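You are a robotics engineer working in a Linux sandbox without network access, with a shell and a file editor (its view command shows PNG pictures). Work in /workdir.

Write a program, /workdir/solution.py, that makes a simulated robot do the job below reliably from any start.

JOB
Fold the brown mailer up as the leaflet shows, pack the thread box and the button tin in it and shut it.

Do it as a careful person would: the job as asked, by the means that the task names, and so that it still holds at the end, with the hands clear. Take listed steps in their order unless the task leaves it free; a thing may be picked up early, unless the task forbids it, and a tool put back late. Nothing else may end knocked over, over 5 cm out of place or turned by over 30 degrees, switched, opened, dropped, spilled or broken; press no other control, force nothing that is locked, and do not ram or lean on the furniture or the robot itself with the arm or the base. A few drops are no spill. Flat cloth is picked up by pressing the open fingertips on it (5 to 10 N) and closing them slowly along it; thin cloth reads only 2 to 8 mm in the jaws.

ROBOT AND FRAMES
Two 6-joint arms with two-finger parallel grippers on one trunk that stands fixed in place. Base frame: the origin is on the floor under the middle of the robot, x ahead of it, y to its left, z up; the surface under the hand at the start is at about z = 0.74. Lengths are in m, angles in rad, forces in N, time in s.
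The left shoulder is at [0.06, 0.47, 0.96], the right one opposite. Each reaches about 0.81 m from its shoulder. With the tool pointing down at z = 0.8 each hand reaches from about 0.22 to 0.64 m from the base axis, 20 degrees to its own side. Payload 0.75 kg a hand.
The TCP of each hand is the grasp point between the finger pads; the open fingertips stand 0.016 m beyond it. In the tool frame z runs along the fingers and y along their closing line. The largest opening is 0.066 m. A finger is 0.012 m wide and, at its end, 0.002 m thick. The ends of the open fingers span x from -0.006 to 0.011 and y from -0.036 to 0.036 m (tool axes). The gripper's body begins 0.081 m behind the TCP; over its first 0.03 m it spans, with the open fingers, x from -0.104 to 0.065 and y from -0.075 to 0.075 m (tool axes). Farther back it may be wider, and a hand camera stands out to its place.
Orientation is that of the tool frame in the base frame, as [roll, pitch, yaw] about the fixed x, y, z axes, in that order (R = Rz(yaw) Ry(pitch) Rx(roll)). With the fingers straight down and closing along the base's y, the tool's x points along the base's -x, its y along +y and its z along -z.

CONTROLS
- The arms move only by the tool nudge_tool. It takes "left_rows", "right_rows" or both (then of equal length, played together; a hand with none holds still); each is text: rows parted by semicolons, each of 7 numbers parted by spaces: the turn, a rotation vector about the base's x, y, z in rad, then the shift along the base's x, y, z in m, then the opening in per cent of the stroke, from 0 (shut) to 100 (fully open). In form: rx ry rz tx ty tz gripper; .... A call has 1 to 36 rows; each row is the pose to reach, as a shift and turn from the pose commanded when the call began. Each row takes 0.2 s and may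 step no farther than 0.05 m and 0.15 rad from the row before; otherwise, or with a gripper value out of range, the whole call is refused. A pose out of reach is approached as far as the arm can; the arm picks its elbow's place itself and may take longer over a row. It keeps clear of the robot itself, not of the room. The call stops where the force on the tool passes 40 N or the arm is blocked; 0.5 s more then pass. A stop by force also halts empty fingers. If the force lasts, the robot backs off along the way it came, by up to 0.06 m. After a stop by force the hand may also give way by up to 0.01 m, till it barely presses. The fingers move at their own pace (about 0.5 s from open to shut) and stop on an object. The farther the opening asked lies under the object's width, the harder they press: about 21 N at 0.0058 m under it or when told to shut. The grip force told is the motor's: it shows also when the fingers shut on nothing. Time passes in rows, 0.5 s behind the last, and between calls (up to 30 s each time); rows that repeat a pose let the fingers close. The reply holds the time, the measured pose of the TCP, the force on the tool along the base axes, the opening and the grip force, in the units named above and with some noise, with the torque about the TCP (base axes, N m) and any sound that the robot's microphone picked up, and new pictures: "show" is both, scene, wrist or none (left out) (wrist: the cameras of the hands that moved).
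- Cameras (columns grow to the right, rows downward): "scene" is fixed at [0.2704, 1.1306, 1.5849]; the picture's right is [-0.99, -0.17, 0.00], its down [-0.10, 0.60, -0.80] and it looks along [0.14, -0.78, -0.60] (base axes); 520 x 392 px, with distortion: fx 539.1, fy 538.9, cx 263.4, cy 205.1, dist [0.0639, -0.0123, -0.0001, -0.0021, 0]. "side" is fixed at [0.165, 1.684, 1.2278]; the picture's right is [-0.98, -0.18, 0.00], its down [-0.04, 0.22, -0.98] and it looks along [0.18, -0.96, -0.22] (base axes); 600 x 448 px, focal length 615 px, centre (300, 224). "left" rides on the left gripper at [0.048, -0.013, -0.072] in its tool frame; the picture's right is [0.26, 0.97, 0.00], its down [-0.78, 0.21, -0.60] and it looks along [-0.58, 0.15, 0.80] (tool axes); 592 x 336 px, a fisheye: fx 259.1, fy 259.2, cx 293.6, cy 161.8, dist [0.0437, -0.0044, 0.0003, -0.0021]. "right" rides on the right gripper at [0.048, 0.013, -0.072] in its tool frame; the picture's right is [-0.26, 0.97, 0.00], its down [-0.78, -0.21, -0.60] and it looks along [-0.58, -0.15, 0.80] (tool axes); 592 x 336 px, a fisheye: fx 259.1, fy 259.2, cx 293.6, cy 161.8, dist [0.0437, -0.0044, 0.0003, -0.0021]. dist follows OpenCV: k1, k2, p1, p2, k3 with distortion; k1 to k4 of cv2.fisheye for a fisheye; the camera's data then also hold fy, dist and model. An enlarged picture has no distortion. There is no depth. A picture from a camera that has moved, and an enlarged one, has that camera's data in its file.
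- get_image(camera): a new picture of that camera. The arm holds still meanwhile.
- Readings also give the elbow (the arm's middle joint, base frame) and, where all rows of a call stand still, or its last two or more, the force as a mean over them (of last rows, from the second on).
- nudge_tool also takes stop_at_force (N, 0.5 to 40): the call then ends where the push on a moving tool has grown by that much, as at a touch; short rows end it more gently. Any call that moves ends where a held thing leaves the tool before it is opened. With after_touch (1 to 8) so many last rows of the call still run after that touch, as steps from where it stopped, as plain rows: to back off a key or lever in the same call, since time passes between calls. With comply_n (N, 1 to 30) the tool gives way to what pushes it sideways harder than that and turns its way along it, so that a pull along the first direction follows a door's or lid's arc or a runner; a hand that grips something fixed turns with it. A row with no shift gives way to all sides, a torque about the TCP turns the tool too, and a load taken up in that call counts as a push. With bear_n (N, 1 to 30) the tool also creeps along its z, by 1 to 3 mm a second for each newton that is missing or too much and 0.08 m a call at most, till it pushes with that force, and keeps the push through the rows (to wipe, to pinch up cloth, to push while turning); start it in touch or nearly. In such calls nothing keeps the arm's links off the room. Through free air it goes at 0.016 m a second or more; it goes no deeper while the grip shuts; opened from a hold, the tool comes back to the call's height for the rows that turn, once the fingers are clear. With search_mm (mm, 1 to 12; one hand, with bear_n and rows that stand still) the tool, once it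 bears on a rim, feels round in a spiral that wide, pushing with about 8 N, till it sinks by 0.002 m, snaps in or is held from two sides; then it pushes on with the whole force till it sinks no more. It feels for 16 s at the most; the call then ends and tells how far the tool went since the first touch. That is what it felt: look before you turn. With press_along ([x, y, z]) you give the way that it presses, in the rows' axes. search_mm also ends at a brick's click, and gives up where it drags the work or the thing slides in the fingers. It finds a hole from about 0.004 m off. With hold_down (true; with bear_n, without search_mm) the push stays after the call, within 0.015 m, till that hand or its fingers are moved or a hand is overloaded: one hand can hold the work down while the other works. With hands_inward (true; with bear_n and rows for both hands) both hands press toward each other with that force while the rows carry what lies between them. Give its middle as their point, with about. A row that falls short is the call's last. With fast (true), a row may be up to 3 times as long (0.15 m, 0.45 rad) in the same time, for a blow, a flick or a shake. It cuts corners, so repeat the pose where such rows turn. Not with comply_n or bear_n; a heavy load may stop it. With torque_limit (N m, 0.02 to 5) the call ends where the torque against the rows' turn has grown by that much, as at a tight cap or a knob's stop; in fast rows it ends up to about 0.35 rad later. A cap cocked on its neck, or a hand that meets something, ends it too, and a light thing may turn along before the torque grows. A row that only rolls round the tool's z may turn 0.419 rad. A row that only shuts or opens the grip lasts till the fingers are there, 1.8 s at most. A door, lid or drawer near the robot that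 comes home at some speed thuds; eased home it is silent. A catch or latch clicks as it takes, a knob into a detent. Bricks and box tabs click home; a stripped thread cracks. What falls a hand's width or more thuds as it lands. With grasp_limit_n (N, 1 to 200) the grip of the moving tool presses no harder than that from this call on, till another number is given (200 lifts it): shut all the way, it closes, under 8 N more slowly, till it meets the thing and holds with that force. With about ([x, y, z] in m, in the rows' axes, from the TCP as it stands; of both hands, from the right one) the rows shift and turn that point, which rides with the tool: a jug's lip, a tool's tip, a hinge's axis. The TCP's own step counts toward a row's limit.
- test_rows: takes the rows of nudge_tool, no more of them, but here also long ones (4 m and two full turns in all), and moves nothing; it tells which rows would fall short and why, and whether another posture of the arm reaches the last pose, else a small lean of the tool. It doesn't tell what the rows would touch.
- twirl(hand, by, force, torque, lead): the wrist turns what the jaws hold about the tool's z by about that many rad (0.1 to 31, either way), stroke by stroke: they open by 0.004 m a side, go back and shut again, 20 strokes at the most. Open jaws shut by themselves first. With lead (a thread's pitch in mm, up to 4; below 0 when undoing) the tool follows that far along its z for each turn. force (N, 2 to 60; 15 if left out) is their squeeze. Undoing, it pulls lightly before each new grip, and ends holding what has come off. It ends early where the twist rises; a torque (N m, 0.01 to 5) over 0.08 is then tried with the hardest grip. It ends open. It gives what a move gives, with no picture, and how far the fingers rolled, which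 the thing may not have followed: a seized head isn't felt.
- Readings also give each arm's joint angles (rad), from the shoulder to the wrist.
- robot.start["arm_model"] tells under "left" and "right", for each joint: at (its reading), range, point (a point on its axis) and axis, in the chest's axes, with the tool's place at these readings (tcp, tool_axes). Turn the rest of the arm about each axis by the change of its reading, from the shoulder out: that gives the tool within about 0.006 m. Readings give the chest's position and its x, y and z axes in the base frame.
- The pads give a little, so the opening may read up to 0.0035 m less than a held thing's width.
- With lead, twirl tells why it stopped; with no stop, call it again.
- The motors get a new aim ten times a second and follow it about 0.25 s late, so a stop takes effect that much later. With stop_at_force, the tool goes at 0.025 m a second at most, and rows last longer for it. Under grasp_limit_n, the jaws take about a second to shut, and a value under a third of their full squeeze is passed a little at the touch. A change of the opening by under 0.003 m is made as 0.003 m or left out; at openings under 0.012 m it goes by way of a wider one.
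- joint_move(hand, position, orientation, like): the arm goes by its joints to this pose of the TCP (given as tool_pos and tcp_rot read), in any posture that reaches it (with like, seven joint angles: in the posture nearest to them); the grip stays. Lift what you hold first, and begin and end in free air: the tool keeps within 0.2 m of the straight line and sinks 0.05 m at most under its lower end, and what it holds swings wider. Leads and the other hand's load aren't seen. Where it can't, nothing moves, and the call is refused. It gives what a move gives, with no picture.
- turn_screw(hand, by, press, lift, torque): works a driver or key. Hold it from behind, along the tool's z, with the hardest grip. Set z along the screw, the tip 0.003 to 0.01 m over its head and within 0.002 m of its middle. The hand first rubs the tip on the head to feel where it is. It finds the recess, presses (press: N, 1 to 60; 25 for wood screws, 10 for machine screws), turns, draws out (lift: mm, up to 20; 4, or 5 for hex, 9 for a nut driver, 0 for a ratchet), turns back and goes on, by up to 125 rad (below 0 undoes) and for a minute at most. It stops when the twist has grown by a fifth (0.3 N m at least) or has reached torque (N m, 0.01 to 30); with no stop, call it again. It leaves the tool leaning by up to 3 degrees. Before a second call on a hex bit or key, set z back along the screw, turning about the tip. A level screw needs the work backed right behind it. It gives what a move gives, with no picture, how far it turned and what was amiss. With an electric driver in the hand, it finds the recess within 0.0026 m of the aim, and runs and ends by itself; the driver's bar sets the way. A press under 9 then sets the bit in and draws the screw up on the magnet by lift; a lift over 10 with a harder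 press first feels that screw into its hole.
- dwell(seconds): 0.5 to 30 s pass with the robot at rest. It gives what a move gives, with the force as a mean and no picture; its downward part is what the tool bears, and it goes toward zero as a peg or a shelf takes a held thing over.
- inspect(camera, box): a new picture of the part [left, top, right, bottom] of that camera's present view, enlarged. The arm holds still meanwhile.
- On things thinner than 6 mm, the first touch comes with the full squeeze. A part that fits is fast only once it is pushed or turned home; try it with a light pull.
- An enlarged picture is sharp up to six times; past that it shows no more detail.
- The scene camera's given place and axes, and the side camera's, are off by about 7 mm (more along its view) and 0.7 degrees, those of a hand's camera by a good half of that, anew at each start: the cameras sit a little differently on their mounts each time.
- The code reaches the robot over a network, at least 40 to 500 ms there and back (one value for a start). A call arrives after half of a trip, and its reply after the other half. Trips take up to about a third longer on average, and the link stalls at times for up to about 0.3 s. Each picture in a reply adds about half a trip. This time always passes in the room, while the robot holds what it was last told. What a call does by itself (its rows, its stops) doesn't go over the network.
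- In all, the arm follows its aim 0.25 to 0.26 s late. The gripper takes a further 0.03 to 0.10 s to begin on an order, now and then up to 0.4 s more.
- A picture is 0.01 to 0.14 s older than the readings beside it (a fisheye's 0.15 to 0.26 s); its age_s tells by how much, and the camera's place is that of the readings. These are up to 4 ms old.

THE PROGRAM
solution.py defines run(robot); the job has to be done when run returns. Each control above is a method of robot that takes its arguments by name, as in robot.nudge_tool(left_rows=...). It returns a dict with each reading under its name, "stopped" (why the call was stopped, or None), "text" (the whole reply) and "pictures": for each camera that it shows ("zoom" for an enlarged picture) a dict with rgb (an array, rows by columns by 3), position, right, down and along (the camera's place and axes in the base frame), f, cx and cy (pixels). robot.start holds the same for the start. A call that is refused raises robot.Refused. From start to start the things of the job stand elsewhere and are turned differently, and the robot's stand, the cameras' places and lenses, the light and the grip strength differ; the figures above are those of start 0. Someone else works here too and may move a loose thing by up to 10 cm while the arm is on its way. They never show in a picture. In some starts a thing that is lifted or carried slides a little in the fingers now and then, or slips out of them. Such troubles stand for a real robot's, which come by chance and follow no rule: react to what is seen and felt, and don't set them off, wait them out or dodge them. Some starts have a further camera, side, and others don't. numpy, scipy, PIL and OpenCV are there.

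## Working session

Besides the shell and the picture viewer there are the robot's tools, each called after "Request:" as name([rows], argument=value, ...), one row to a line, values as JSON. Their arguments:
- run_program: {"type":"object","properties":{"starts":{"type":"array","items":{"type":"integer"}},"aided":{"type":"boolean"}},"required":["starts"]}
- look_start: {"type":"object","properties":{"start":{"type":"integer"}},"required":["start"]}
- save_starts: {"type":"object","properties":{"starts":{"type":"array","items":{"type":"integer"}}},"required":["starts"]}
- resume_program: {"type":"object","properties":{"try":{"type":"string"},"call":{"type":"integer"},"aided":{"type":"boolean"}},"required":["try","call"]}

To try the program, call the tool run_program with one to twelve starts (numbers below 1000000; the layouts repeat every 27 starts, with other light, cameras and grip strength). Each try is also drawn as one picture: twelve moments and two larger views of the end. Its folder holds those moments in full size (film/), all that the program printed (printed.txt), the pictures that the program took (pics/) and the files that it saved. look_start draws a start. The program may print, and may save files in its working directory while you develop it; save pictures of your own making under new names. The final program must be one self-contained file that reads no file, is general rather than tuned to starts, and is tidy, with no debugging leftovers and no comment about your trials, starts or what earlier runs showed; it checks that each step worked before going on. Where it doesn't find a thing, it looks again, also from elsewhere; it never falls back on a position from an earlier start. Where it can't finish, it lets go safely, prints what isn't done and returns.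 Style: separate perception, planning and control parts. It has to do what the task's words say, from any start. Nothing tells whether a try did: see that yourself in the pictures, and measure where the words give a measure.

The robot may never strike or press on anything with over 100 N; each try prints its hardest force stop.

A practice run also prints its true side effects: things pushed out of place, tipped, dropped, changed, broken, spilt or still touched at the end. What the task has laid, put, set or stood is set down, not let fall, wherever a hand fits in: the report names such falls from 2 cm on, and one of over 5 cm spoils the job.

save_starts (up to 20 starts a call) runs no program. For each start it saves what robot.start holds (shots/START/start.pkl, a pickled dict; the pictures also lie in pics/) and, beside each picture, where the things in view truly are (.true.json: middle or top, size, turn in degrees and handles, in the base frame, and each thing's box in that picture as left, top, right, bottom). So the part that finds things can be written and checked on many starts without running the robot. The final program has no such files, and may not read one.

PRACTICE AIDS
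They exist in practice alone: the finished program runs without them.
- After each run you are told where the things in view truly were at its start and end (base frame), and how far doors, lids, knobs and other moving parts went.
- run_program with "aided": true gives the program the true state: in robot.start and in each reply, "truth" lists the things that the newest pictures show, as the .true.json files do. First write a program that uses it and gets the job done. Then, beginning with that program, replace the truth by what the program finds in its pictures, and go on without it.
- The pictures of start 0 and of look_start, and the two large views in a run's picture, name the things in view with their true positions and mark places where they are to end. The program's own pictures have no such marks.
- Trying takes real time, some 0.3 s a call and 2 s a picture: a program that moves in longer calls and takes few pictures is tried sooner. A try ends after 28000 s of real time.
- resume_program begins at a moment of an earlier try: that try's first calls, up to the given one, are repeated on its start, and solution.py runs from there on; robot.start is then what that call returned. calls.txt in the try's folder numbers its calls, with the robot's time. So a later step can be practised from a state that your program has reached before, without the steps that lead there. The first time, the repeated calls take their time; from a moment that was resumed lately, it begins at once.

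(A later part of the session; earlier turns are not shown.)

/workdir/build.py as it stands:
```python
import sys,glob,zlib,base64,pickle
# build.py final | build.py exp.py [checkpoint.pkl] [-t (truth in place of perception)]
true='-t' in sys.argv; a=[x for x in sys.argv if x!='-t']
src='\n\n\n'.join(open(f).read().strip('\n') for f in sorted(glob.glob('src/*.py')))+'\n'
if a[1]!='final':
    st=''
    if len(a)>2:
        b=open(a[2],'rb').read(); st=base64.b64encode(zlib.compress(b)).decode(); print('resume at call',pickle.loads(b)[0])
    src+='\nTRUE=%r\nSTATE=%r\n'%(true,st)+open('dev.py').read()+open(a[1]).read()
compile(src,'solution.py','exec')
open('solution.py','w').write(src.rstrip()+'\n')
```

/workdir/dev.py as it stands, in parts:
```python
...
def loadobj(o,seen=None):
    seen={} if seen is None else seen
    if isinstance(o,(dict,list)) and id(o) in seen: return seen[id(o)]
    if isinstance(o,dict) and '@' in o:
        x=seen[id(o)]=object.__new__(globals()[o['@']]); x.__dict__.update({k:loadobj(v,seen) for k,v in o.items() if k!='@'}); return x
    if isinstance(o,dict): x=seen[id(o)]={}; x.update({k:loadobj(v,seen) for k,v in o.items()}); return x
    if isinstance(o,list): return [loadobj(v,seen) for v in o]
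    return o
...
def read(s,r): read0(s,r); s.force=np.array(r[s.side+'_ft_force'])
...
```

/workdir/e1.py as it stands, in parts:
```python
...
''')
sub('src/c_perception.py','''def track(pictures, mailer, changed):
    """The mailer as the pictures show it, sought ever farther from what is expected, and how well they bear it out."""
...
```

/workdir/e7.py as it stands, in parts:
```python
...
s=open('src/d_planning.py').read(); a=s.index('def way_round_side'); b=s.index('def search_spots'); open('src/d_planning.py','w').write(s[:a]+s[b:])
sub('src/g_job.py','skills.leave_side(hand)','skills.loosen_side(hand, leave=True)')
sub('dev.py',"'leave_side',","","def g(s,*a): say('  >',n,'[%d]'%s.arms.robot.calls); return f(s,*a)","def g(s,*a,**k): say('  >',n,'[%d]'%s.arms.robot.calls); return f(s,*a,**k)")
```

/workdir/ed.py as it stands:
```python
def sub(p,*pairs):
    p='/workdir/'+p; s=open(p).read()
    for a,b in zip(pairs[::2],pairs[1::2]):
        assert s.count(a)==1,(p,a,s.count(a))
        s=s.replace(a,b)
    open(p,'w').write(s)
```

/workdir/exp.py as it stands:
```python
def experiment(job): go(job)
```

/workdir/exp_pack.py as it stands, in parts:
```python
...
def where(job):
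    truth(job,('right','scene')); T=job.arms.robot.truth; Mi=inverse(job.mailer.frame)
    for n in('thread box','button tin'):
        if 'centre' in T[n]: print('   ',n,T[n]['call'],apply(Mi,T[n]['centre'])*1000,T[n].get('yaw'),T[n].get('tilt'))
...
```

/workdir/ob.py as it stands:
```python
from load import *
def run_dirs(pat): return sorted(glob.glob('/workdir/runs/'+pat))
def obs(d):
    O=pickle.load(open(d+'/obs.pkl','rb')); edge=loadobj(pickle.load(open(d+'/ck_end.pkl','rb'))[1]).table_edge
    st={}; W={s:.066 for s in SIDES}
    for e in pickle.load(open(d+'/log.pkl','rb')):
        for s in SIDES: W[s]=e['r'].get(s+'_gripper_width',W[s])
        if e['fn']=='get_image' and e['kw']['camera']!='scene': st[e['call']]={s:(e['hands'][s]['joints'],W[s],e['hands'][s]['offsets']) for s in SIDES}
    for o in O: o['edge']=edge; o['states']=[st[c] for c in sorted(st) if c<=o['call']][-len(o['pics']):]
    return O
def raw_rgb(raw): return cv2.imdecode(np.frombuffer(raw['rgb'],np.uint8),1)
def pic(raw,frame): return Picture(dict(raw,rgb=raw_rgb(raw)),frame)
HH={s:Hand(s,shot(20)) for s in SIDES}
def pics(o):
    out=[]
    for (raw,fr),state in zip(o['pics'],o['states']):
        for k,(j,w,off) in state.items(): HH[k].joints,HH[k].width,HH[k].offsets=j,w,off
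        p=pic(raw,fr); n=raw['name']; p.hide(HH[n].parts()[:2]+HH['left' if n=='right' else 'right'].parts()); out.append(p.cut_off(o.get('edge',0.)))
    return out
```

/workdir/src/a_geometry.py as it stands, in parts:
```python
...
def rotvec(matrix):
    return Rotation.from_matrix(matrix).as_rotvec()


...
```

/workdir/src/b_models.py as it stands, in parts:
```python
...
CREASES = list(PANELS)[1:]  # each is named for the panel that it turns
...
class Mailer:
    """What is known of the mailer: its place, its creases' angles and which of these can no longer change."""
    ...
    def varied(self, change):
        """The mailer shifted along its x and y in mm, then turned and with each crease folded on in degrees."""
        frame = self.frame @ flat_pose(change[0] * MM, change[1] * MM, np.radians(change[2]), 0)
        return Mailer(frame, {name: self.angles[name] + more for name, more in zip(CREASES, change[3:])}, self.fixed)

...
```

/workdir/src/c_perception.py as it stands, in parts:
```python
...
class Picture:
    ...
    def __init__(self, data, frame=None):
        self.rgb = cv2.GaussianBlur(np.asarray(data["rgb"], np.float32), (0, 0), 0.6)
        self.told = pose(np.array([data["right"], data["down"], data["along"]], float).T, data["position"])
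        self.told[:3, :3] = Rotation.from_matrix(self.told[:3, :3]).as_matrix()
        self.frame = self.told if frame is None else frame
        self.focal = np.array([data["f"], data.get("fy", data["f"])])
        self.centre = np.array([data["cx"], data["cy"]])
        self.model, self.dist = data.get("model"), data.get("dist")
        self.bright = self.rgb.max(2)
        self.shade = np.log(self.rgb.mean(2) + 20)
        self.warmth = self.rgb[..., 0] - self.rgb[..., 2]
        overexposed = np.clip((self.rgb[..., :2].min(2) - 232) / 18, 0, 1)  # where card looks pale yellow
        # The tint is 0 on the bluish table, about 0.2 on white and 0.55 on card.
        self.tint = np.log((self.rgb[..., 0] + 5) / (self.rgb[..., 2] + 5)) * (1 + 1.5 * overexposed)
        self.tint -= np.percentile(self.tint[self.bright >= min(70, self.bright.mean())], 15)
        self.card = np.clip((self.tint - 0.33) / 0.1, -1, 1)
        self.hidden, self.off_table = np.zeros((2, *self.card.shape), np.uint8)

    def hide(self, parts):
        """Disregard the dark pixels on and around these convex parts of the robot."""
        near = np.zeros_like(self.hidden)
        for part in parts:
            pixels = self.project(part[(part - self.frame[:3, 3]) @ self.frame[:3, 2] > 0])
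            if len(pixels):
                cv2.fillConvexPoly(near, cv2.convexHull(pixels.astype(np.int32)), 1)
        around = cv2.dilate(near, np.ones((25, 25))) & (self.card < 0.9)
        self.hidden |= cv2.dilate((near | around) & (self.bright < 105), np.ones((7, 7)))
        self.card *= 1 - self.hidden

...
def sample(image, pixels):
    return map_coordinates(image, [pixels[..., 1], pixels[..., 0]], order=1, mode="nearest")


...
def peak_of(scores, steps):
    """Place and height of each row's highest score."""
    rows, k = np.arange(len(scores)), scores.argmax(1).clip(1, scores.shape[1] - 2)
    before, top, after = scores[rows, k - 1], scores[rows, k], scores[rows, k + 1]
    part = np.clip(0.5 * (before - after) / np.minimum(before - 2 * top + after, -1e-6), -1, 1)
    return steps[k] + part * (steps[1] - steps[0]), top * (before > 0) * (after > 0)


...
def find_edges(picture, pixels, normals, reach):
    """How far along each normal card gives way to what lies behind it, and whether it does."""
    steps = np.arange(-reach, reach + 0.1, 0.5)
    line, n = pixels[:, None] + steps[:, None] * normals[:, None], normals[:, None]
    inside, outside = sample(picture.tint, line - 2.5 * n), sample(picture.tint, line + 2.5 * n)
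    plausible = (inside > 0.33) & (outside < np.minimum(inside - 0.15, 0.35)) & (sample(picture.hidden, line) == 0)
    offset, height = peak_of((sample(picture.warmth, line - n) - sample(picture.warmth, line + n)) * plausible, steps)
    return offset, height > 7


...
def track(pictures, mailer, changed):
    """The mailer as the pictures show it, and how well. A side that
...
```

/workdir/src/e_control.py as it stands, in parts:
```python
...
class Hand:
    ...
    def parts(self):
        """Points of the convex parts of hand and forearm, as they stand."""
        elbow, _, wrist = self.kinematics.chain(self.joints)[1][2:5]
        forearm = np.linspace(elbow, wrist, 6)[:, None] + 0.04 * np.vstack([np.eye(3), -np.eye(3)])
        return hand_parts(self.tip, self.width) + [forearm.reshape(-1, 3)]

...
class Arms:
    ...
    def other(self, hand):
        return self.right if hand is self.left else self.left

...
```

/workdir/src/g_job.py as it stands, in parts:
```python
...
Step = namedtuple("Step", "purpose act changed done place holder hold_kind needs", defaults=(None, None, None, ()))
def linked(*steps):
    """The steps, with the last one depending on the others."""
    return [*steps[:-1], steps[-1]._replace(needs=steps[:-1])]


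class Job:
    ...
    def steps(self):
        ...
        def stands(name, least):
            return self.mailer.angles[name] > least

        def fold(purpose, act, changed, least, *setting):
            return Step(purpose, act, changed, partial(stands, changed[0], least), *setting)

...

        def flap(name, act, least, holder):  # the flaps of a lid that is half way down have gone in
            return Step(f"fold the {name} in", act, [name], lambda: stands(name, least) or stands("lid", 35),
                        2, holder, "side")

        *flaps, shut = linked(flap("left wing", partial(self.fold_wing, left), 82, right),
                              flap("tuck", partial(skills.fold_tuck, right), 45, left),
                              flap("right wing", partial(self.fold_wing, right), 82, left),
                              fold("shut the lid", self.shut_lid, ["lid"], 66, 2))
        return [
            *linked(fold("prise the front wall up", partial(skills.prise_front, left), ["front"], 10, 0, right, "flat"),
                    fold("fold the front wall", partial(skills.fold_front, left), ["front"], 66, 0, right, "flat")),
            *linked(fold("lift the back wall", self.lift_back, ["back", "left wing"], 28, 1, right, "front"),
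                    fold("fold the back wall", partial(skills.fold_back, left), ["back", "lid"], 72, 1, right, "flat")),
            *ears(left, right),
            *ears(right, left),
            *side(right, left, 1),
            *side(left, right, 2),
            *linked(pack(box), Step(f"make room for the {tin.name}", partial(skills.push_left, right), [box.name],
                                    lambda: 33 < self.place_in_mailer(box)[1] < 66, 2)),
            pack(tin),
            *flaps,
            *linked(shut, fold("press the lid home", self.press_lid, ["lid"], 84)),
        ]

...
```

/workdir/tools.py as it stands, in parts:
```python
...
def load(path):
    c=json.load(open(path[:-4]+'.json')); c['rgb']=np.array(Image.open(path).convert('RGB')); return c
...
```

```bash
cd /workdir && python3 - <<'EOF'
from ed import sub
sub('src/c_perception.py','''        overexposed = np.clip((self.rgb[..., :2].min(2) - 232) / 18, 0, 1)  # where card looks pale yellow
''','''        self.light = self.rgb[..., :2].min(2)
        overexposed = np.clip((self.light - 232) / 18, 0, 1)  # where card looks pale yellow or white
''','''np.clip((self.tint - 0.33) / 0.1, -1, 1)''','''np.clip((self.tint - 0.33) / 0.1, overexposed - 1, 1)''',
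'''        self.hidden |= cv2.dilate((near | around) & (self.bright < 105), np.ones((7, 7)))
''','''        dark = self.bright < max(105, 0.55 * np.percentile(self.bright, 70))
        self.hidden |= cv2.dilate((near | around) & dark, np.ones((7, 7)))
''',
'''    inside, outside = sample(picture.tint, line - 2.5 * n), sample(picture.tint, line + 2.5 * n)
    plausible = (inside > 0.33) & (outside < np.minimum(inside - 0.15, 0.35)) & (sample(picture.hidden, line) == 0)
    offset, height = peak_of((sample(picture.warmth, line - n) - sample(picture.warmth, line + n)) * plausible, steps)
''','''
    def drop(image):
        return sample(image, line - n) - sample(image, line + n)

    inside, outside = sample(picture.tint, line - 2.5 * n), sample(picture.tint, line + 2.5 * n)
    brown = (inside > 0.33) & (outside < np.minimum(inside - 0.15, 0.35))
    glaring = (sample(picture.light, line - 2.5 * n) > 212) & (inside > 0.1) & (outside < 0.22)
    strength = np.where(brown, drop(picture.warmth), 0.5 * drop(picture.light) * glaring)
    offset, height = peak_of(strength * (sample(picture.hidden, line) == 0), steps)
''')
EOF
export OMP_NUM_THREADS=1 OPENBLAS_NUM_THREADS=1; python3 ev.py g1 '087*' '086*' && python3 ev.py -c g1
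```

```text
g1 1011 q pct [66. 72. 81. 90. 96.] n<.72 12 err50/95/max [[0.6, 0.6, 0.3], [2.4, 3.1, 0.7], [8.1, 7.2, 1.9]]
  angles: 328:19 RFE=78/88 332:3 front=22/17 333:18 RFE=73/82 334:18 RFE=75/86 337:20 RFE=74/83 339:21 RFE=71/83 236:14 LFE=77/90 250:20 RFE=72/82 266:9 LW=-2/8 269:23 LFE=84/95 269:52 RT=84/93 269:52 RI=96/86 269:53 RT=84/93 269:53 RI=96/86 269:54 RT=84/93 269:54 RI=96/86 272:6 front=25/19
  low: 332:40#10 0.66
```

```bash
cd /workdir && cat > ev2.py <<'EOF'
from trk import *
from PIL import Image
from multiprocessing import Pool
old={}; exec(''.join(open(f).read() for f in sorted(glob.glob('/workdir/src_bak15/[abc]*.py'))),old)
def cal(d):
    L=pickle.load(open(d+'/log.pkl','rb')); job=loadobj(pickle.load(open(d+'/ck_end.pkl','rb'))[1]); F=obs(d)[0]['frame']; out=[]; n=[0,0]
    for e in [e for e in L if e['fn']=='get_image' and e['kw']['camera']!='scene'][2:14]:
        c=e['kw']['camera']; f=d+'/pics/%03d_%s'%(e['call'],c); j=json.load(open(f+'.json'))
        for h in job.arms.hands.values(): h.joints,h.width=e['hands'][h.side]['joints'],.066
        h=job.arms.hands[c]; r=[]
        for g in (old,globals()):
            p=g['Picture'](dict(j,rgb=np.array(Image.open(f+'.png').convert('RGB'))),h.camera); p.hide(h.parts()[:2]+job.arms.other(h).parts())
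            r.append(g['fit_blank'](p,g['search_blank']([p],F[:2,3],.05,rotvec(F[:3,:3])[2]+np.radians(np.arange(-9,10,3)))))
        n=[a+(x is not None) for a,x in zip(n,r)]
        if r[0] and r[1]: out.append(np.linalg.norm((r[0][0]-r[1][0])[:3,3])*1000)
    return '%s %s %.1f/%.1f'%(d[-3:],n,np.median(out),max(out))
def neg(d):
    rng=np.random.default_rng(int(d[-3:])); out=[]
    O=[o for o in obs(d) if o['kind']=='mailer']
    for o in O[::5]:
        P=pics(o); M=Mailer(o['frame'],{n:o['angles'][n] for n in CREASES},o.get('fixed',())); m,q=track(P,M,o['changed'])
        a=rng.uniform(0,7); r=rng.uniform(30,100); w=m.varied(np.r_[r*np.cos(a),r*np.sin(a),rng.uniform(-12,12),np.zeros(len(CREASES))])
        m2,q2=track(P,w,[]); out.append((np.linalg.norm((m2.frame-m.frame)[:2,3])*1000,q2,o['step']))
    return out
with Pool(2) as p:
    D=run_dirs('087*')
    print('; '.join(p.map(cal,D,1)))
    R=np.array(sum(p.map(neg,D,1),[])); bad=R[:,0]>6
    print(len(R),'lost',bad.sum(),R[bad].round(2).tolist())
EOF
export OMP_NUM_THREADS=1 OPENBLAS_NUM_THREADS=1; time python3 ev2.py
```

```text
multiprocessing.pool.RemoteTraceback: 
"""
Traceback (most recent call last):
  File "/workdir/ev2.py", line 8, in cal
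    c=e['kw']['camera']; f=d+'/pics/%03d_%s'%(e['call'],c); j=json.load(open(f+'.json'))
                                                                        ~~~~^^^^^^^^^^^
FileNotFoundError: [Errno 2] No such file or directory: '/workdir/runs/087_start328/pics/010_left.json'
"""

The above exception was the direct cause of the following exception:

Traceback (most recent call last):
  File "/workdir/ev2.py", line 27, in <module>
    print('; '.join(p.map(cal,D,1)))
                    ~~~~~^^^^^^^^^
FileNotFoundError: [Errno 2] No such file or directory: '/workdir/runs/087_start328/pics/010_left.json'

real	0m2.757s
user	0m4.266s
sys	0m0.238s
```

```bash
cd /workdir && sed -i "s|        c=e\['kw'\]\['camera'\]; f=d+'/pics/%03d_%s'%(e\['call'\],c); j=json.load(open(f+'.json'))|        c=e['kw']['camera']; f=d+'/pics/%03d_%s'%(e['call'],c)\n        if not glob.glob(f+'.json'): continue\n        j=json.load(open(f+'.json'))|" ev2.py; export OMP_NUM_THREADS=1 OPENBLAS_NUM_THREADS=1; time python3 ev2.py 2>&1 | tail -5
```

```text
327 [1, 1] 0.0/0.0; 328 [1, 1] 0.0/0.0; 330 [1, 1] 0.0/0.0; 332 [1, 1] 0.0/0.0; 333 [1, 1] 0.0/0.0; 334 [1, 1] 0.0/0.0; 337 [1, 1] 0.1/0.1; 339 [1, 1] 0.0/0.0; 340 [1, 1] 0.0/0.0; 341 [1, 1] 0.0/0.0; 343 [1, 1] 0.0/0.0; 345 [1, 1] 0.0/0.0
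105 lost 0 []
real	0m50.271s
user	1m33.266s
sys	0m0.439s
```

```bash
cd /workdir && grep -B8 -A14 RECOVER runs/087_start328/say.txt | cut -c1-130; python3 - <<'EOF'
import sys; sys.path.insert(0,'/workdir')
from trk import *
for d in run_dirs('087*')+run_dirs('086*'):
    for o in obs(d):
        if o['kind']=='mailer' and o['step']>=18 and 'lid' in o['changed']:
            M=Mailer(o['frame'],{n:o['angles'][n] for n in CREASES},o.get('fixed',())); m,q=track(pics(o),M,['lid','tuck'])
            print(d[-3:],'q%.2f lid %.0f tuck %.0f'%(q,m.angles['lid'],m.angles['tuck']),end='; ')
EOF
```

```text
 O[266] q0.98 (353 94 y-0) d(1 1 1)  back=90/89 LFE=87/95 RFE=77/88
  [275] heard click
 O[285] q0.98 (353 96 y0) d(1 -1 0)  LFE=87/95 RO=90/? RT=84/82 RI=96/97 RFE=90/89
#10 [285] t577 raise the left side
 O[292] q0.97 (352 95 y1) d(1 0 -0)  LFE=86/95
 O[301] q0.99 (353 91 y1) d(-0 1 1)  LFE=86/95
  > lay_wing_back [301]
 O[322] q0.86 (356 93 y1) d(-0 2 -0) t3 LO=2/? LFE=85/95 LW=0/6
 RECOVER[322] it did not hold
 O[329] q0.90 (357 91 y2) d(2 1 1)  front=89/? back=90/? LO=-1/? LFE=85/95 LBE=95/90 LW=1/6
 O[340] q0.94 (354 92 y2) d(1 1 1)  LFE=84/95 LW=1/6
 O[355] q0.79 (356 86 y0) d(-1 -2 0) t3 LO=48/? LFE=84/95 LW=1/6
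#11 [355] t688 roll the left side in
  [364] heard click
 O[374] q0.92 (357 87 y0) d(-0 1 0)  LO=90/? LT=84/81 LI=96/98 LFE=90/89 LBE=90/?
#12 [374] t732 pack the thread box
 O[381] q0.94 (359 88 y0) d(2 1 0)  
 G[384] thread box q0.63 uv(0 -268) z753 t0 d(-2 0 -0)
 G[387] thread box q1.05 uv(1 -269) z753 t0 d(-1 -0 0)
 O[396] q0.93 (358 88 y0) d(1 1 0)  
 O[407] q0.95 (358 86 y-0) d(1 1 -0)  
 G[407] thread box q1.06 uv(4 -25) z752 t0 d(1 0 1)
#13 [407] t803 make room for the button tin
327 q0.98 lid 87 tuck 87; 328 q0.97 lid 87 tuck 83; 330 q0.99 lid 101 tuck 90; 332 q0.96 lid 87 tuck 90; 333 q0.98 lid 109 tuck 90; 334 q0.99 lid 95 tuck 90; 337 q0.99 lid 107 tuck 90; 339 q0.97 lid 87 tuck 85; 340 q0.97 lid 87 tuck 90; 341 q0.99 lid 109 tuck 90; 343 q0.99 lid 106 tuck 90; 345 q0.98 lid 87 tuck 90; 217 q0.98 lid 87 tuck 87; 227 q0.97 lid 86 tuck 87; 230 q0.99 lid 87 tuck 89; 236 q0.98 lid 109 tuck 88; 243 q0.98 lid 87 tuck 89; 248 q0.98 lid 108 tuck 90; 250 q0.94 lid 86 tuck 89; 255 q0.97 lid 108 tuck 90; 261 q0.98 lid 106 tuck 90; 266 q0.98 lid 106 tuck 90; 272 q0.98 lid 87 tuck 90; 
```

```bash
cd /workdir && python3 - <<'EOF'
from ed import sub
sub('src/g_job.py','''fold("shut the lid", self.shut_lid, ["lid"], 66, 2))''','''fold("shut the lid", self.shut_lid, ["lid", "tuck"], 66, 2))''',
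'''            *linked(shut, fold("press the lid home", self.press_lid, ["lid"], 84)),
''','''            *linked(shut, Step("press the lid home", self.press_lid, ["lid", "tuck"],
                               lambda: stands("lid", 84) and stands("tuck", 74))),  # a flap left outside stands off
''')
EOF
python3 - <<'EOF'
import sys; sys.path.insert(0,'/workdir')
from trk import *
for pat in ('069*','072*','076*','086*','087*'):
  for d in run_dirs(pat):
    L=pickle.load(open(d+'/log.pkl','rb')); last={}; out=[]
    for e in L:
        for t in e['r'].get('truth',[]):
            n=t['name']
            if n in('brown mailer','thread box','button tin','goods tray'):
                c=np.array(t['centre'][:2])
                if n=='brown mailer':
                    j=np.linalg.norm(c-e['frame'][:2,3]) if e.get('frame') is not None and e['call']>40 else (np.linalg.norm(c-last[n]) if n in last else 0)
                    if j>.03 and (not out or out[-1][0]!='M' or e['call']-out[-1][1]>6): out.append(('M',e['call'],int(j*1000)))
                elif n in last and np.linalg.norm(c-last[n])>.015 and c[1]<0 and t['centre'][2]<.76: out.append((n[:3],e['call'],int(np.linalg.norm(c-last[n])*1000)))
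                last[n]=c
    if out: print(d[-12:],out)
EOF
```

```text
/069_start10 [('M', 48, 51)]
/069_start13 [('M', 48, 68), ('M', 227, 131), ('but', 353, 138)]
/069_start15 [('M', 47, 163), ('M', 102, 42), ('M', 163, 32), ('M', 235, 129)]
/069_start16 [('M', 47, 85), ('M', 231, 124)]
/069_start17 [('M', 46, 218), ('M', 136, 34), ('M', 269, 125)]
/069_start18 [('M', 48, 124), ('M', 105, 60), ('M', 246, 130)]
s/069_start2 [('M', 48, 170), ('M', 101, 36), ('M', 228, 133)]
s/069_start4 [('M', 43, 116)]
s/069_start6 [('M', 46, 143), ('M', 232, 130)]
s/069_start9 [('M', 47, 127)]
/072_start10 [('M', 50, 77), ('M', 235, 138)]
/072_start11 [('M', 52, 116), ('M', 237, 122)]
/072_start19 [('M', 52, 168), ('M', 237, 131)]
/072_start21 [('M', 49, 58), ('M', 109, 30), ('M', 238, 129)]
/072_start22 [('M', 50, 108), ('M', 238, 130), ('but', 368, 29)]
/072_start24 [('M', 52, 84), ('M', 171, 38), ('M', 239, 124)]
/072_start25 [('M', 49, 81), ('M', 241, 134)]
/072_start26 [('M', 51, 158), ('M', 105, 75), ('M', 255, 127), ('M', 541, 47), ('M', 548, 59), ('M', 566, 50)]
s/072_start4 [('M', 45, 132), ('M', 255, 126)]
s/072_start9 [('M', 49, 137), ('M', 233, 120)]
076_start108 [('M', 48, 69), ('M', 241, 129)]
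076_start109 [('M', 51, 63), ('M', 289, 127)]
076_start111 [('M', 50, 63), ('M', 105, 55), ('M', 253, 144)]
076_start113 [('M', 52, 149), ('M', 240, 126)]
076_start115 [('M', 50, 57), ('M', 231, 121), ('but', 360, 50)]
076_start116 [('M', 48, 71), ('M', 104, 66), ('M', 241, 136)]
076_start119 [('M', 50, 121), ('M', 235, 120), ('M', 335, 33)]
076_start120 [('M', 51, 67), ('M', 107, 71), ('M', 252, 133)]
076_start122 [('M', 50, 90), ('M', 264, 128)]
076_start128 [('M', 50, 118), ('M', 242, 123)]
076_start131 [('M', 46, 117), ('M', 253, 134), ('but', 386, 47)]
076_start134 [('M', 50, 162), ('M', 103, 75), ('M', 273, 136)]
086_start217 [('M', 52, 63), ('M', 240, 129)]
086_start227 [('M', 49, 124), ('M', 240, 122)]
086_start230 [('M', 49, 88), ('M', 238, 126)]
086_start236 [('M', 49, 119), ('M', 233, 130)]
086_start243 [('M', 50, 61), ('M', 235, 129)]
086_start248 [('M', 49, 149), ('M', 235, 124)]
086_start250 [('M', 50, 59), ('M', 261, 121)]
086_start255 [('M', 50, 66), ('M', 105, 75), ('M', 257, 135)]
086_start261 [('M', 50, 128), ('M', 106, 56), ('M', 255, 128)]
086_start266 [('M', 62, 108), ('M', 270, 137)]
086_start269 [('M', 52, 159), ('M', 107, 56), ('M', 288, 123)]
086_start272 [('M', 51, 165), ('M', 142, 46), ('M', 272, 128)]
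087_start327 [('M', 52, 45), ('M', 237, 132)]
087_start328 [('M', 48, 135), ('M', 256, 130)]
087_start330 [('M', 51, 154), ('M', 231, 129)]
087_start332 [('M', 51, 54), ('M', 107, 48), ('M', 283, 120)]
087_start333 [('M', 51, 135), ('M', 233, 119)]
087_start334 [('M', 52, 73), ('M', 233, 129)]
087_start337 [('M', 52, 77), ('M', 243, 126)]
087_start339 [('M', 52, 155), ('M', 264, 127)]
087_start340 [('M', 51, 84), ('M', 109, 30), ('M', 236, 125)]
087_start341 [('M', 51, 213), ('M', 143, 36), ('M', 277, 129)]
087_start343 [('M', 53, 167), ('M', 239, 123)]
087_start345 [('M', 52, 53), ('M', 241, 131)]
```

```bash
cd /workdir && python3 build.py exp.py && python3 lint.py
```

```text
unused [('run', 2135), ('hold_flat', 1372), ('hold_floor', 1375), ('hold_front', 1378), ('hold_side', 1383), ('hold_ear', 1388)]
triple blank []
```

Request:
run_program(starts=[544,547,548,550,552,553,557,562,563,564,565,566], aided=true)

```text
start 544: the program ran to its end; ended at 1184 s after 551 calls; force stops 0; side effects: none; picture: runs/088_start544/film.png
truly, at the start (base frame, m): brown mailer middle [0.24, 0.123, 0.741], turned -111.0 degrees; thread box middle [0.361, -0.181, 0.753], turned -95.0 degrees; brown mailer inside top [0.244, 0.122, 0.743], turned -111.0 degrees; button tin middle [0.276, -0.179, 0.752], turned -81.0 degrees; goods tray middle [0.321, -0.181, 0.746], turned -91.0 degrees; brown mailer left back ear middle [0.352, 0.196, 0.741], turned to 0.0 degrees (shut 90.0, open 0.0); brown mailer back wall middle [0.316, 0.095, 0.741], turned to -0.0 degrees (shut 90.0, open 0.0); brown mailer right lid wing middle [0.356, -0.025, 0.741], turned to 0.0 degrees (shut 90.0, open 0.0); brown mailer left outer wall middle [0.281, 0.234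, 0.741], turned to -0.0 degrees (shut 90.0, open 0.0); brown mailer left lid wing middle [0.425, 0.159, 0.741], turned to 0.0 degrees (shut 90.0, open 0.0); brown mailer left wall top middle [0.293, 0.264, 0.741], turned to -0.0 degrees (shut 90.0, open 0.0); brown mailer lid middle [0.39, 0.067, 0.741], turned to -0.0 degrees (shut 90.0, open 0.0); brown mailer left inner wall middle [0.304, 0.294, 0.741], turned to -0.0 degrees (shut 90.0, open 0.0); brown mailer right back ear middle [0.277, -0.005, 0.741], turned to 0.0 degrees (shut 90.0, open 0.0); brown mailer left front ear middle [0.203, 0.252, 0.741], turned to -0.0 degrees (shut 90.0, open 0.0); brown mailer front wall middle [0.164, 0.151, 0.741], turned to 0.0 degrees (shut 90.0, open 0.0)
truly, at the end (base frame, m): brown mailer middle [0.344, 0.094, 0.741], turned -90.0 degrees; thread box middle [0.35, 0.139, 0.752], turned 170.0 degrees; brown mailer inside top [0.348, 0.094, 0.743], turned -90.0 degrees; button tin middle [0.351, 0.07, 0.751], turned -111.0 degrees; brown mailer left wall top middle [0.344, 0.179, 0.8], turned to 93.6 degrees (shut 90.0, open 0.0); brown mailer left outer wall middle [0.344, 0.183, 0.771], turned to 89.5 degrees (shut 90.0, open 0.0); brown mailer left lid wing middle [0.345, 0.172, 0.777], turned to 89.0 degrees (shut 90.0, open 0.0); brown mailer left inner wall middle [0.344, 0.176, 0.771], turned to 85.7 degrees (shut 90.0, open 0.0); brown mailer left front ear middle [0.315, 0.179, 0.77], turned to 89.4 degrees (shut 90.0, open 0.0); brown mailer left back ear middle [0.373, 0.179, 0.769], turned to 89.5 degrees (shut 90.0, open 0.0); goods tray middle [0.321, -0.18, 0.746], turned -91.0 degrees; brown mailer lid middle [0.344, 0.094, 0.798], turned to 91.4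 degrees (shut 90.0, open 0.0); brown mailer back wall middle [0.395, 0.094, 0.771], turned to 91.3 degrees (shut 90.0, open 0.0); brown mailer front wall middle [0.292, 0.094, 0.771], turned to 89.1 degrees (shut 90.0, open 0.0); brown mailer tuck flap middle [0.295, 0.094, 0.77], turned to 88.2 degrees (shut 90.0, open 0.0); yellow t-shirt middle [0.583, -0.451, 0.772], its own corners (two of the hem, then the upper outer ends) [[0.504, -0.455, 0.741], [0.576, -0.447, 0.741], [0.632, -0.549, 0.741], [0.528, -0.374, 0.741]], the middle of its top edge [0.667, -0.473, 0.745], 21% lying open
truly, parts that move: brown mailer left back ear turns from 90 (shut) to 0 (open) degrees: 0 at the start, -34.8 to 160.6 on the way, 89.5 at the end; brown mailer back wall turns from 90 (shut) to 0 (open) degrees: -0 at the start, -0 to 150 on the way, 91.3 at the end; brown mailer right lid wing turns from 90 (shut) to 0 (open) degrees: 0 at the start, -6.8 to 152.2 on the way, 90.2 at the end; brown mailer left outer wall turns from 90 (shut) to 0 (open) degrees: -0 at the start, -0.1 to 90.5 on the way, 89.5 at the end; brown mailer left lid wing turns from 90 (shut) to 0 (open) degrees: 0 at the start, 0 to 148.3 on the way, 89 at the end; brown mailer left wall top turns from 90 (shut) to 0 (open) degrees: -0 at the start, -0 to 98.6 on the way, 93.6 at the end; brown mailer lid turns from 90 (shut) to 0 (open) degrees: -0 at the start, -3 to 91.4 on the way, 91.4 at the end; brown mailer left inner wall turns from 90 (shut) to 0 (open) degrees: -0 at the start, -0.1 to 109.5 on the way, 85.7 at the end
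step 20 DONE

start 547: the program ran to its end; ended at 1094 s after 521 calls; force stops 0; side effects: none; picture: runs/088_start547/film.png
truly, at the start (base frame, m): brown mailer middle [0.328, 0.25, 0.741], turned -79.0 degrees; thread box middle [0.426, -0.107, 0.753], turned 51.0 degrees; brown mailer inside top [0.332, 0.251, 0.743], turned -79.0 degrees; button tin middle [0.496, -0.156, 0.752], turned 65.0 degrees; goods tray middle [0.459, -0.13, 0.746], turned 55.0 degrees; brown mailer right inner wall middle [0.363, 0.071, 0.741], turned to -0.0 degrees (shut 90.0, open 0.0); brown mailer back wall middle [0.408, 0.266, 0.741], turned to -0.0 degrees (shut 90.0, open 0.0); brown mailer right wall top middle [0.357, 0.102, 0.741], turned to -0.0 degrees (shut 90.0, open 0.0); brown mailer right outer wall middle [0.351, 0.134, 0.741], turned to -0.0 degrees (shut 90.0, open 0.0); brown mailer right back ear middle [0.427, 0.16, 0.741], turned to 0.0 degrees (shut 90.0, open 0.0); brown mailer front wall middle [0.249, 0.235, 0.741], turned to 0.0 degrees (shut 90.0, open 0.0); brown mailer right front ear middle [0.271, 0.13, 0.741], turned to -0.0 degrees (shut 90.0, open 0.0); brown mailer lid middle [0.486, 0.281, 0.741], turned to -0.0 degrees (shut 90.0, open 0.0); brown mailer left outer wall middle [0.306, 0.366, 0.741], turned to -0.0 degrees (shut 90.0, open 0.0); brown mailer left back ear middle [0.386, 0.371, 0.741], turned to 0.0 degrees (shut 90.0, open 0.0); brown mailer right lid wing middle [0.505, 0.184, 0.741], turned to 0.0 degrees (shut 90.0, open 0.0)
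truly, at the end (base frame, m): brown mailer middle [0.351, 0.096, 0.741], turned -88.0 degrees; thread box middle [0.354, 0.141, 0.752], turned 169.0 degrees; brown mailer inside top [0.355, 0.096, 0.743], turned -88.0 degrees; button tin middle [0.358, 0.075, 0.751], turned 30.0 degrees; brown mailer left wall top middle [0.347, 0.181, 0.8], turned to 93.7 degrees (shut 90.0, open 0.0); brown mailer left outer wall middle [0.347, 0.184, 0.771], turned to 89.5 degrees (shut 90.0, open 0.0); brown mailer left lid wing middle [0.349, 0.173, 0.777], turned to 89.0 degrees (shut 90.0, open 0.0); brown mailer left inner wall middle [0.348, 0.177, 0.771], turned to 85.6 degrees (shut 90.0, open 0.0); brown mailer left back ear middle [0.376, 0.182, 0.769], turned to 89.5 degrees (shut 90.0, open 0.0); brown mailer left front ear middle [0.318, 0.18, 0.77], turned to 89.4 degrees (shut 90.0, open 0.0); brown mailer lid middle [0.351, 0.096, 0.798], turned to 91.4 degrees (shut 90.0, open 0.0); brown mailer back wall middle [0.402, 0.098, 0.771], turned to 91.2 degrees (shut 90.0, open 0.0); brown mailer front wall middle [0.299, 0.094, 0.771], turned to 89.2 degrees (shut 90.0, open 0.0); brown mailer tuck flap middle [0.302, 0.094, 0.77], turned to 88.1 degrees (shut 90.0, open 0.0); goods tray middle [0.459, -0.13, 0.746], turned 55.0 degrees; yellow t-shirt middle [0.633, -0.351, 0.772], its own corners (two of the hem, then the upper outer ends) [[0.554, -0.355, 0.741], [0.626, -0.347, 0.741], [0.682, -0.449, 0.741], [0.578, -0.274, 0.741]], the middle of its top edge [0.717, -0.373, 0.745], 21% lying open
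truly, parts that move: brown mailer right inner wall turns from 90 (shut) to 0 (open) degrees: -0 at the start, -0 to 112.1 on the way, 96.3 at the end; brown mailer back wall turns from 90 (shut) to 0 (open) degrees: -0 at the start, -0 to 152.7 on the way, 91.2 at the end; brown mailer right wall top turns from 90 (shut) to 0 (open) degrees: -0 at the start, -0 to 93 on the way, 83 at the end; brown mailer right outer wall turns from 90 (shut) to 0 (open) degrees: -0 at the start, -0 to 90.5 on the way, 89.6 at the end; brown mailer right back ear turns from 90 (shut) to 0 (open) degrees: 0 at the start, -45.1 to 155.9 on the way, 89.5 at the end; brown mailer front wall turns from 90 (shut) to 0 (open) degrees: 0 at the start, 0 to 144.2 on the way, 89.2 at the end; brown mailer right front ear turns from 90 (shut) to 0 (open) degrees: -0 at the start, -17 to 145.3 on the way, 89.4 at the end; brown mailer lid turns from 90 (shut) to 0 (open) degrees: -0 at the start, -3.4 to 91.5 on the way, 91.4 at the end
step 20 DONE

start 548: the program ran to its end; ended at 948 s after 504 calls; force stops 0; side effects: none; picture: runs/088_start548/film.png
truly, at the start (base frame, m): brown mailer middle [0.404, 0.17, 0.741], turned -85.0 degrees; thread box middle [0.561, -0.13, 0.753], turned -106.0 degrees; brown mailer inside top [0.408, 0.171, 0.743], turned -85.0 degrees; button tin middle [0.478, -0.113, 0.752], turned -92.0 degrees; brown mailer right inner wall middle [0.421, -0.012, 0.741], turned to -0.0 degrees (shut 90.0, open 0.0); brown mailer right wall top middle [0.418, 0.02, 0.741], turned to -0.0 degrees (shut 90.0, open 0.0); brown mailer right front ear middle [0.335, 0.056, 0.741], turned to -0.0 degrees (shut 90.0, open 0.0); brown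 mailer right outer wall middle [0.415, 0.053, 0.741], turned to -0.0 degrees (shut 90.0, open 0.0); brown mailer left outer wall middle [0.393, 0.288, 0.741], turned to -0.0 degrees (shut 90.0, open 0.0); brown mailer left wall top middle [0.39, 0.321, 0.741], turned to -0.0 degrees (shut 90.0, open 0.0); brown mailer left back ear middle [0.473, 0.285, 0.741], turned to 0.0 degrees (shut 90.0, open 0.0); brown mailer left front ear middle [0.315, 0.27, 0.741], turned to -0.0 degrees (shut 90.0, open 0.0); goods tray middle [0.522, -0.122, 0.746], turned -102.0 degrees; brown mailer back wall middle [0.485, 0.178, 0.741], turned to -0.0 degrees (shut 90.0, open 0.0); brown mailer left inner wall middle [0.387, 0.352, 0.741], turned to -0.0 degrees (shut 90.0, open 0.0); brown mailer front wall middle [0.323, 0.163, 0.741], turned to 0.0 degrees (shut 90.0, open 0.0)
truly, at the end (base frame, m): brown mailer middle [0.362, 0.08, 0.741], turned -86.0 degrees; thread box middle [0.366, 0.128, 0.752], turned 175.0 degrees; brown mailer inside top [0.366, 0.08, 0.743], turned -86.0 degrees; button tin middle [0.372, 0.063, 0.751], turned -148.0 degrees; brown mailer left wall top middle [0.357, 0.165, 0.801], turned to 84.3 degrees (shut 90.0, open 0.0); brown mailer left outer wall middle [0.357, 0.168, 0.771], turned to 89.6 degrees (shut 90.0, open 0.0); brown mailer left lid wing middle [0.359, 0.157, 0.777], turned to 89.0 degrees (shut 90.0, open 0.0); brown mailer left inner wall middle [0.357, 0.161, 0.773], turned to 94.9 degrees (shut 90.0, open 0.0); brown mailer left front ear middle [0.328, 0.163, 0.77], turned to 89.4 degrees (shut 90.0, open 0.0); brown mailer left back ear middle [0.385, 0.167, 0.769], turned to 89.5 degrees (shut 90.0, open 0.0); brown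 mailer lid middle [0.363, 0.08, 0.798], turned to 91.4 degrees (shut 90.0, open 0.0); brown mailer back wall middle [0.413, 0.083, 0.771], turned to 91.3 degrees (shut 90.0, open 0.0); brown mailer front wall middle [0.311, 0.076, 0.771], turned to 89.1 degrees (shut 90.0, open 0.0); brown mailer tuck flap middle [0.314, 0.077, 0.77], turned to 88.2 degrees (shut 90.0, open 0.0); goods tray middle [0.522, -0.117, 0.746], turned -104.0 degrees; brown mailer right wall top middle [0.368, -0.005, 0.8], turned to 91.1 degrees (shut 90.0, open 0.0)
truly, parts that move: brown mailer right inner wall turns from 90 (shut) to 0 (open) degrees: -0 at the start, -0 to 110.7 on the way, 88.2 at the end; brown mailer right wall top turns from 90 (shut) to 0 (open) degrees: -0 at the start, -0 to 97.5 on the way, 91.1 at the end; brown mailer right front ear turns from 90 (shut) to 0 (open) degrees: -0 at the start, -10.9 to 143.3 on the way, 89.4 at the end; brown mailer right outer wall turns from 90 (shut) to 0 (open) degrees: -0 at the start, -0.1 to 90.4 on the way, 89.5 at the end; brown mailer left outer wall turns from 90 (shut) to 0 (open) degrees: -0 at the start, -0 to 90.4 on the way, 89.6 at the end; brown mailer left wall top turns from 90 (shut) to 0 (open) degrees: -0 at the start, -0 to 97.8 on the way, 84.3 at the end; brown mailer left back ear turns from 90 (shut) to 0 (open) degrees: 0 at the start, -32.4 to 155.8 on the way, 89.5 at the end; brown mailer left front ear turns from 90 (shut) to 0 (open) degrees: -0 at the start, -10.9 to 154.9 on the way, 89.4 at the end
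step 20 DONE

start 550: the program ran to its end; ended at 1009 s after 553 calls; force stops 1, the hardest at 43 N; side effects: none; picture: runs/088_start550/film.png
truly, at the start (base frame, m): brown mailer middle [0.298, 0.212, 0.741], turned -72.0 degrees; thread box middle [0.484, -0.131, 0.753], turned -102.0 degrees; brown mailer inside top [0.301, 0.214, 0.743], turned -72.0 degrees; button tin middle [0.4, -0.12, 0.752], turned -88.0 degrees; goods tray middle [0.445, -0.126, 0.746], turned -98.0 degrees; brown mailer right inner wall middle [0.355, 0.039, 0.741], turned to -0.0 degrees (shut 90.0, open 0.0); brown mailer right wall top middle [0.345, 0.069, 0.741], turned to -0.0 degrees (shut 90.0, open 0.0); brown mailer right outer wall middle [0.335, 0.1, 0.741], turned to -0.0 degrees (shut 90.0, open 0.0); brown mailer right front ear middle [0.256, 0.085, 0.741], turned to -0.0 degrees (shut 90.0, open 0.0); brown mailer back wall middle [0.375, 0.238, 0.741], turned to -0.0 degrees (shut 90.0, open 0.0); brown mailer right back ear middle [0.407, 0.135, 0.741], turned to 0.0 degrees (shut 90.0, open 0.0); brown mailer lid middle [0.45, 0.263, 0.741], turned to -0.0 degrees (shut 90.0, open 0.0); brown mailer left back ear middle [0.339, 0.339, 0.741], turned to 0.0 degrees (shut 90.0, open 0.0); brown mailer front wall middle [0.221, 0.187, 0.741], turned to 0.0 degrees (shut 90.0, open 0.0); brown mailer right lid wing middle [0.481, 0.17, 0.741], turned to 0.0 degrees (shut 90.0, open 0.0); brown mailer left outer wall middle [0.261, 0.324, 0.741], turned to -0.0 degrees (shut 90.0, open 0.0)
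truly, at the end (base frame, m): brown mailer middle [0.345, 0.091, 0.741], turned -90.0 degrees; thread box middle [0.35, 0.137, 0.752], turned 170.0 degrees; brown mailer inside top [0.349, 0.091, 0.743], turned -90.0 degrees; button tin middle [0.353, 0.063, 0.751], turned -117.0 degrees; brown mailer left wall top middle [0.345, 0.176, 0.8], turned to 94.1 degrees (shut 90.0, open 0.0); brown mailer left outer wall middle [0.344, 0.179, 0.771], turned to 89.6 degrees (shut 90.0, open 0.0); brown mailer left lid wing middle [0.346, 0.168, 0.777], turned to 89.0 degrees (shut 90.0, open 0.0); brown mailer left inner wall middle [0.345, 0.172, 0.771], turned to 85.2 degrees (shut 90.0, open 0.0); brown mailer left front ear middle [0.315, 0.175, 0.77], turned to 89.4 degrees (shut 90.0, open 0.0); brown mailer left back ear middle [0.373, 0.176, 0.769], turned to 89.5 degrees (shut 90.0, open 0.0); brown mailer lid middle [0.345, 0.091, 0.798], turned to 91.4 degrees (shut 90.0, open 0.0); brown mailer back wall middle [0.396, 0.091, 0.771], turned to 91.3 degrees (shut 90.0, open 0.0); brown mailer front wall middle [0.293, 0.09, 0.771], turned to 89.1 degrees (shut 90.0, open 0.0); brown mailer tuck flap middle [0.296, 0.09, 0.77], turned to 88.2 degrees (shut 90.0, open 0.0); goods tray middle [0.445, -0.126, 0.746], turned -98.0 degrees; yellow t-shirt middle [0.633, -0.401, 0.772], its own corners (two of the hem, then the upper outer ends) [[0.554, -0.405, 0.741], [0.626, -0.397, 0.741], [0.682, -0.499, 0.741], [0.578, -0.324, 0.741]], the middle of its top edge [0.717, -0.423, 0.745], 21% lying open
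truly, parts that move: brown mailer right inner wall turns from 90 (shut) to 0 (open) degrees: -0 at the start, -0 to 110.6 on the way, 92 at the end; brown mailer right wall top turns from 90 (shut) to 0 (open) degrees: -0 at the start, -0 to 98.9 on the way, 87.3 at the end; brown mailer right outer wall turns from 90 (shut) to 0 (open) degrees: -0 at the start, -0 to 90.4 on the way, 89.5 at the end; brown mailer right front ear turns from 90 (shut) to 0 (open) degrees: -0 at the start, -23.1 to 147.4 on the way, 89.4 at the end; brown mailer back wall turns from 90 (shut) to 0 (open) degrees: -0 at the start, -0 to 150.5 on the way, 91.3 at the end; brown mailer right back ear turns from 90 (shut) to 0 (open) degrees: 0 at the start, -36.7 to 156.3 on the way, 89.5 at the end; brown mailer lid turns from 90 (shut) to 0 (open) degrees: -0 at the start, -2.5 to 91.4 on the way, 91.4 at the end; brown mailer left back ear turns from 90 (shut) to 0 (open) degrees: 0 at the start, -36.7 to 158.7 on the way, 89.5 at the end
step 20 DONE

start 552: the program ran to its end; ended at 945 s after 490 calls; force stops 0; side effects: none; picture: runs/088_start552/film.png
truly, at the start (base frame, m): brown mailer middle [0.401, 0.162, 0.741], turned -75.0 degrees; thread box middle [0.439, -0.202, 0.753], turned 7.0 degrees; brown mailer inside top [0.404, 0.163, 0.743], turned -75.0 degrees; button tin middle [0.456, -0.285, 0.752], turned 21.0 degrees; brown mailer front wall middle [0.323, 0.141, 0.741], turned to 0.0 degrees (shut 90.0, open 0.0); brown mailer right front ear middle [0.352, 0.037, 0.741], turned to -0.0 degrees (shut 90.0, open 0.0); brown mailer left front ear middle [0.296, 0.245, 0.741], turned to -0.0 degrees (shut 90.0, open 0.0); brown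 mailer right outer wall middle [0.431, 0.048, 0.741], turned to -0.0 degrees (shut 90.0, open 0.0); goods tray middle [0.447, -0.241, 0.746], turned 11.0 degrees; brown mailer right wall top middle [0.44, 0.016, 0.741], turned to -0.0 degrees (shut 90.0, open 0.0); brown mailer left outer wall middle [0.37, 0.276, 0.741], turned to -0.0 degrees (shut 90.0, open 0.0); brown mailer back wall middle [0.479, 0.183, 0.741], turned to -0.0 degrees (shut 90.0, open 0.0); brown mailer right back ear middle [0.505, 0.079, 0.741], turned to 0.0 degrees (shut 90.0, open 0.0); brown mailer right inner wall middle [0.448, -0.015, 0.741], turned to -0.0 degrees (shut 90.0, open 0.0); brown mailer left wall top middle [0.361, 0.307, 0.741], turned to -0.0 degrees (shut 90.0, open 0.0); brown mailer left back ear middle [0.449, 0.286, 0.741], turned to 0.0 degrees (shut 90.0, open 0.0)
truly, at the end (base frame, m): brown mailer middle [0.363, 0.08, 0.741], turned -88.0 degrees; thread box middle [0.368, 0.127, 0.752], turned -8.0 degrees; brown mailer inside top [0.367, 0.08, 0.743], turned -88.0 degrees; button tin middle [0.367, 0.057, 0.751], turned 24.0 degrees; brown mailer left wall top middle [0.361, 0.165, 0.8], turned to 94.0 degrees (shut 90.0, open 0.0); brown mailer left outer wall middle [0.361, 0.169, 0.771], turned to 89.6 degrees (shut 90.0, open 0.0); brown mailer left lid wing middle [0.362, 0.157, 0.777], turned to 89.0 degrees (shut 90.0, open 0.0); brown mailer left front ear middle [0.331, 0.164, 0.77], turned to 89.4 degrees (shut 90.0, open 0.0); brown mailer left inner wall middle [0.361, 0.161, 0.771], turned to 85.3 degrees (shut 90.0, open 0.0); brown mailer left back ear middle [0.389, 0.166, 0.769], turned to 89.5 degrees (shut 90.0, open 0.0); goods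 tray middle [0.447, -0.241, 0.746], turned 11.0 degrees; brown mailer lid middle [0.364, 0.08, 0.798], turned to 91.4 degrees (shut 90.0, open 0.0); brown mailer front wall middle [0.311, 0.078, 0.771], turned to 89.2 degrees (shut 90.0, open 0.0); brown mailer tuck flap middle [0.314, 0.079, 0.77], turned to 88.1 degrees (shut 90.0, open 0.0); brown mailer back wall middle [0.414, 0.082, 0.771], turned to 91.2 degrees (shut 90.0, open 0.0); brown mailer right wall top middle [0.366, -0.005, 0.8], turned to 93.7 degrees (shut 90.0, open 0.0)
truly, parts that move: brown mailer front wall turns from 90 (shut) to 0 (open) degrees: 0 at the start, 0 to 142.8 on the way, 89.2 at the end; brown mailer right front ear turns from 90 (shut) to 0 (open) degrees: -0 at the start, -13.2 to 138.9 on the way, 89.4 at the end; brown mailer left front ear turns from 90 (shut) to 0 (open) degrees: -0 at the start, -13.2 to 157.5 on the way, 89.4 at the end; brown mailer right outer wall turns from 90 (shut) to 0 (open) degrees: -0 at the start, -0 to 90.5 on the way, 89.5 at the end; brown mailer right wall top turns from 90 (shut) to 0 (open) degrees: -0 at the start, -0 to 97.8 on the way, 93.7 at the end; brown mailer left outer wall turns from 90 (shut) to 0 (open) degrees: -0 at the start, -0 to 90.4 on the way, 89.6 at the end; brown mailer back wall turns from 90 (shut) to 0 (open) degrees: -0 at the start, -0 to 149.5 on the way, 91.2 at the end; brown mailer right back ear turns from 90 (shut) to 0 (open) degrees: 0 at the start, -32.4 to 156.1 on the way, 89.5 at the end
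step 20 DONE

start 553: the program ran to its end; ended at 893 s after 488 calls; force stops 0; side effects: none; picture: runs/088_start553/film.png
truly, at the start (base frame, m): brown mailer middle [0.349, 0.144, 0.741], turned -69.0 degrees; thread box middle [0.458, -0.201, 0.753], turned -135.0 degrees; brown mailer inside top [0.353, 0.145, 0.743], turned -69.0 degrees; button tin middle [0.393, -0.146, 0.752], turned -121.0 degrees; brown mailer front wall middle [0.274, 0.115, 0.741], turned to 0.0 degrees (shut 90.0, open 0.0); brown mailer left outer wall middle [0.307, 0.254, 0.741], turned to -0.0 degrees (shut 90.0, open 0.0); brown mailer left front ear middle [0.236, 0.216, 0.741], turned to -0.0 degrees (shut 90.0, open 0.0); goods tray middle [0.427, -0.175, 0.746], turned -131.0 degrees; brown mailer back wall middle [0.425, 0.173, 0.741], turned to -0.0 degrees (shut 90.0, open 0.0); brown mailer left wall top middle [0.295, 0.285, 0.741], turned to -0.0 degrees (shut 90.0, open 0.0); brown mailer right inner wall middle [0.415, -0.027, 0.741], turned to -0.0 degrees (shut 90.0, open 0.0); brown mailer left back ear middle [0.385, 0.273, 0.741], turned to 0.0 degrees (shut 90.0, open 0.0); brown mailer right front ear middle [0.314, 0.015, 0.741], turned to -0.0 degrees (shut 90.0, open 0.0); brown mailer right wall top middle [0.404, 0.003, 0.741], turned to -0.0 degrees (shut 90.0, open 0.0); brown mailer right outer wall middle [0.392, 0.034, 0.741], turned to -0.0 degrees (shut 90.0, open 0.0); brown mailer left inner wall middle [0.284, 0.315, 0.741], turned to -0.0 degrees (shut 90.0, open 0.0)
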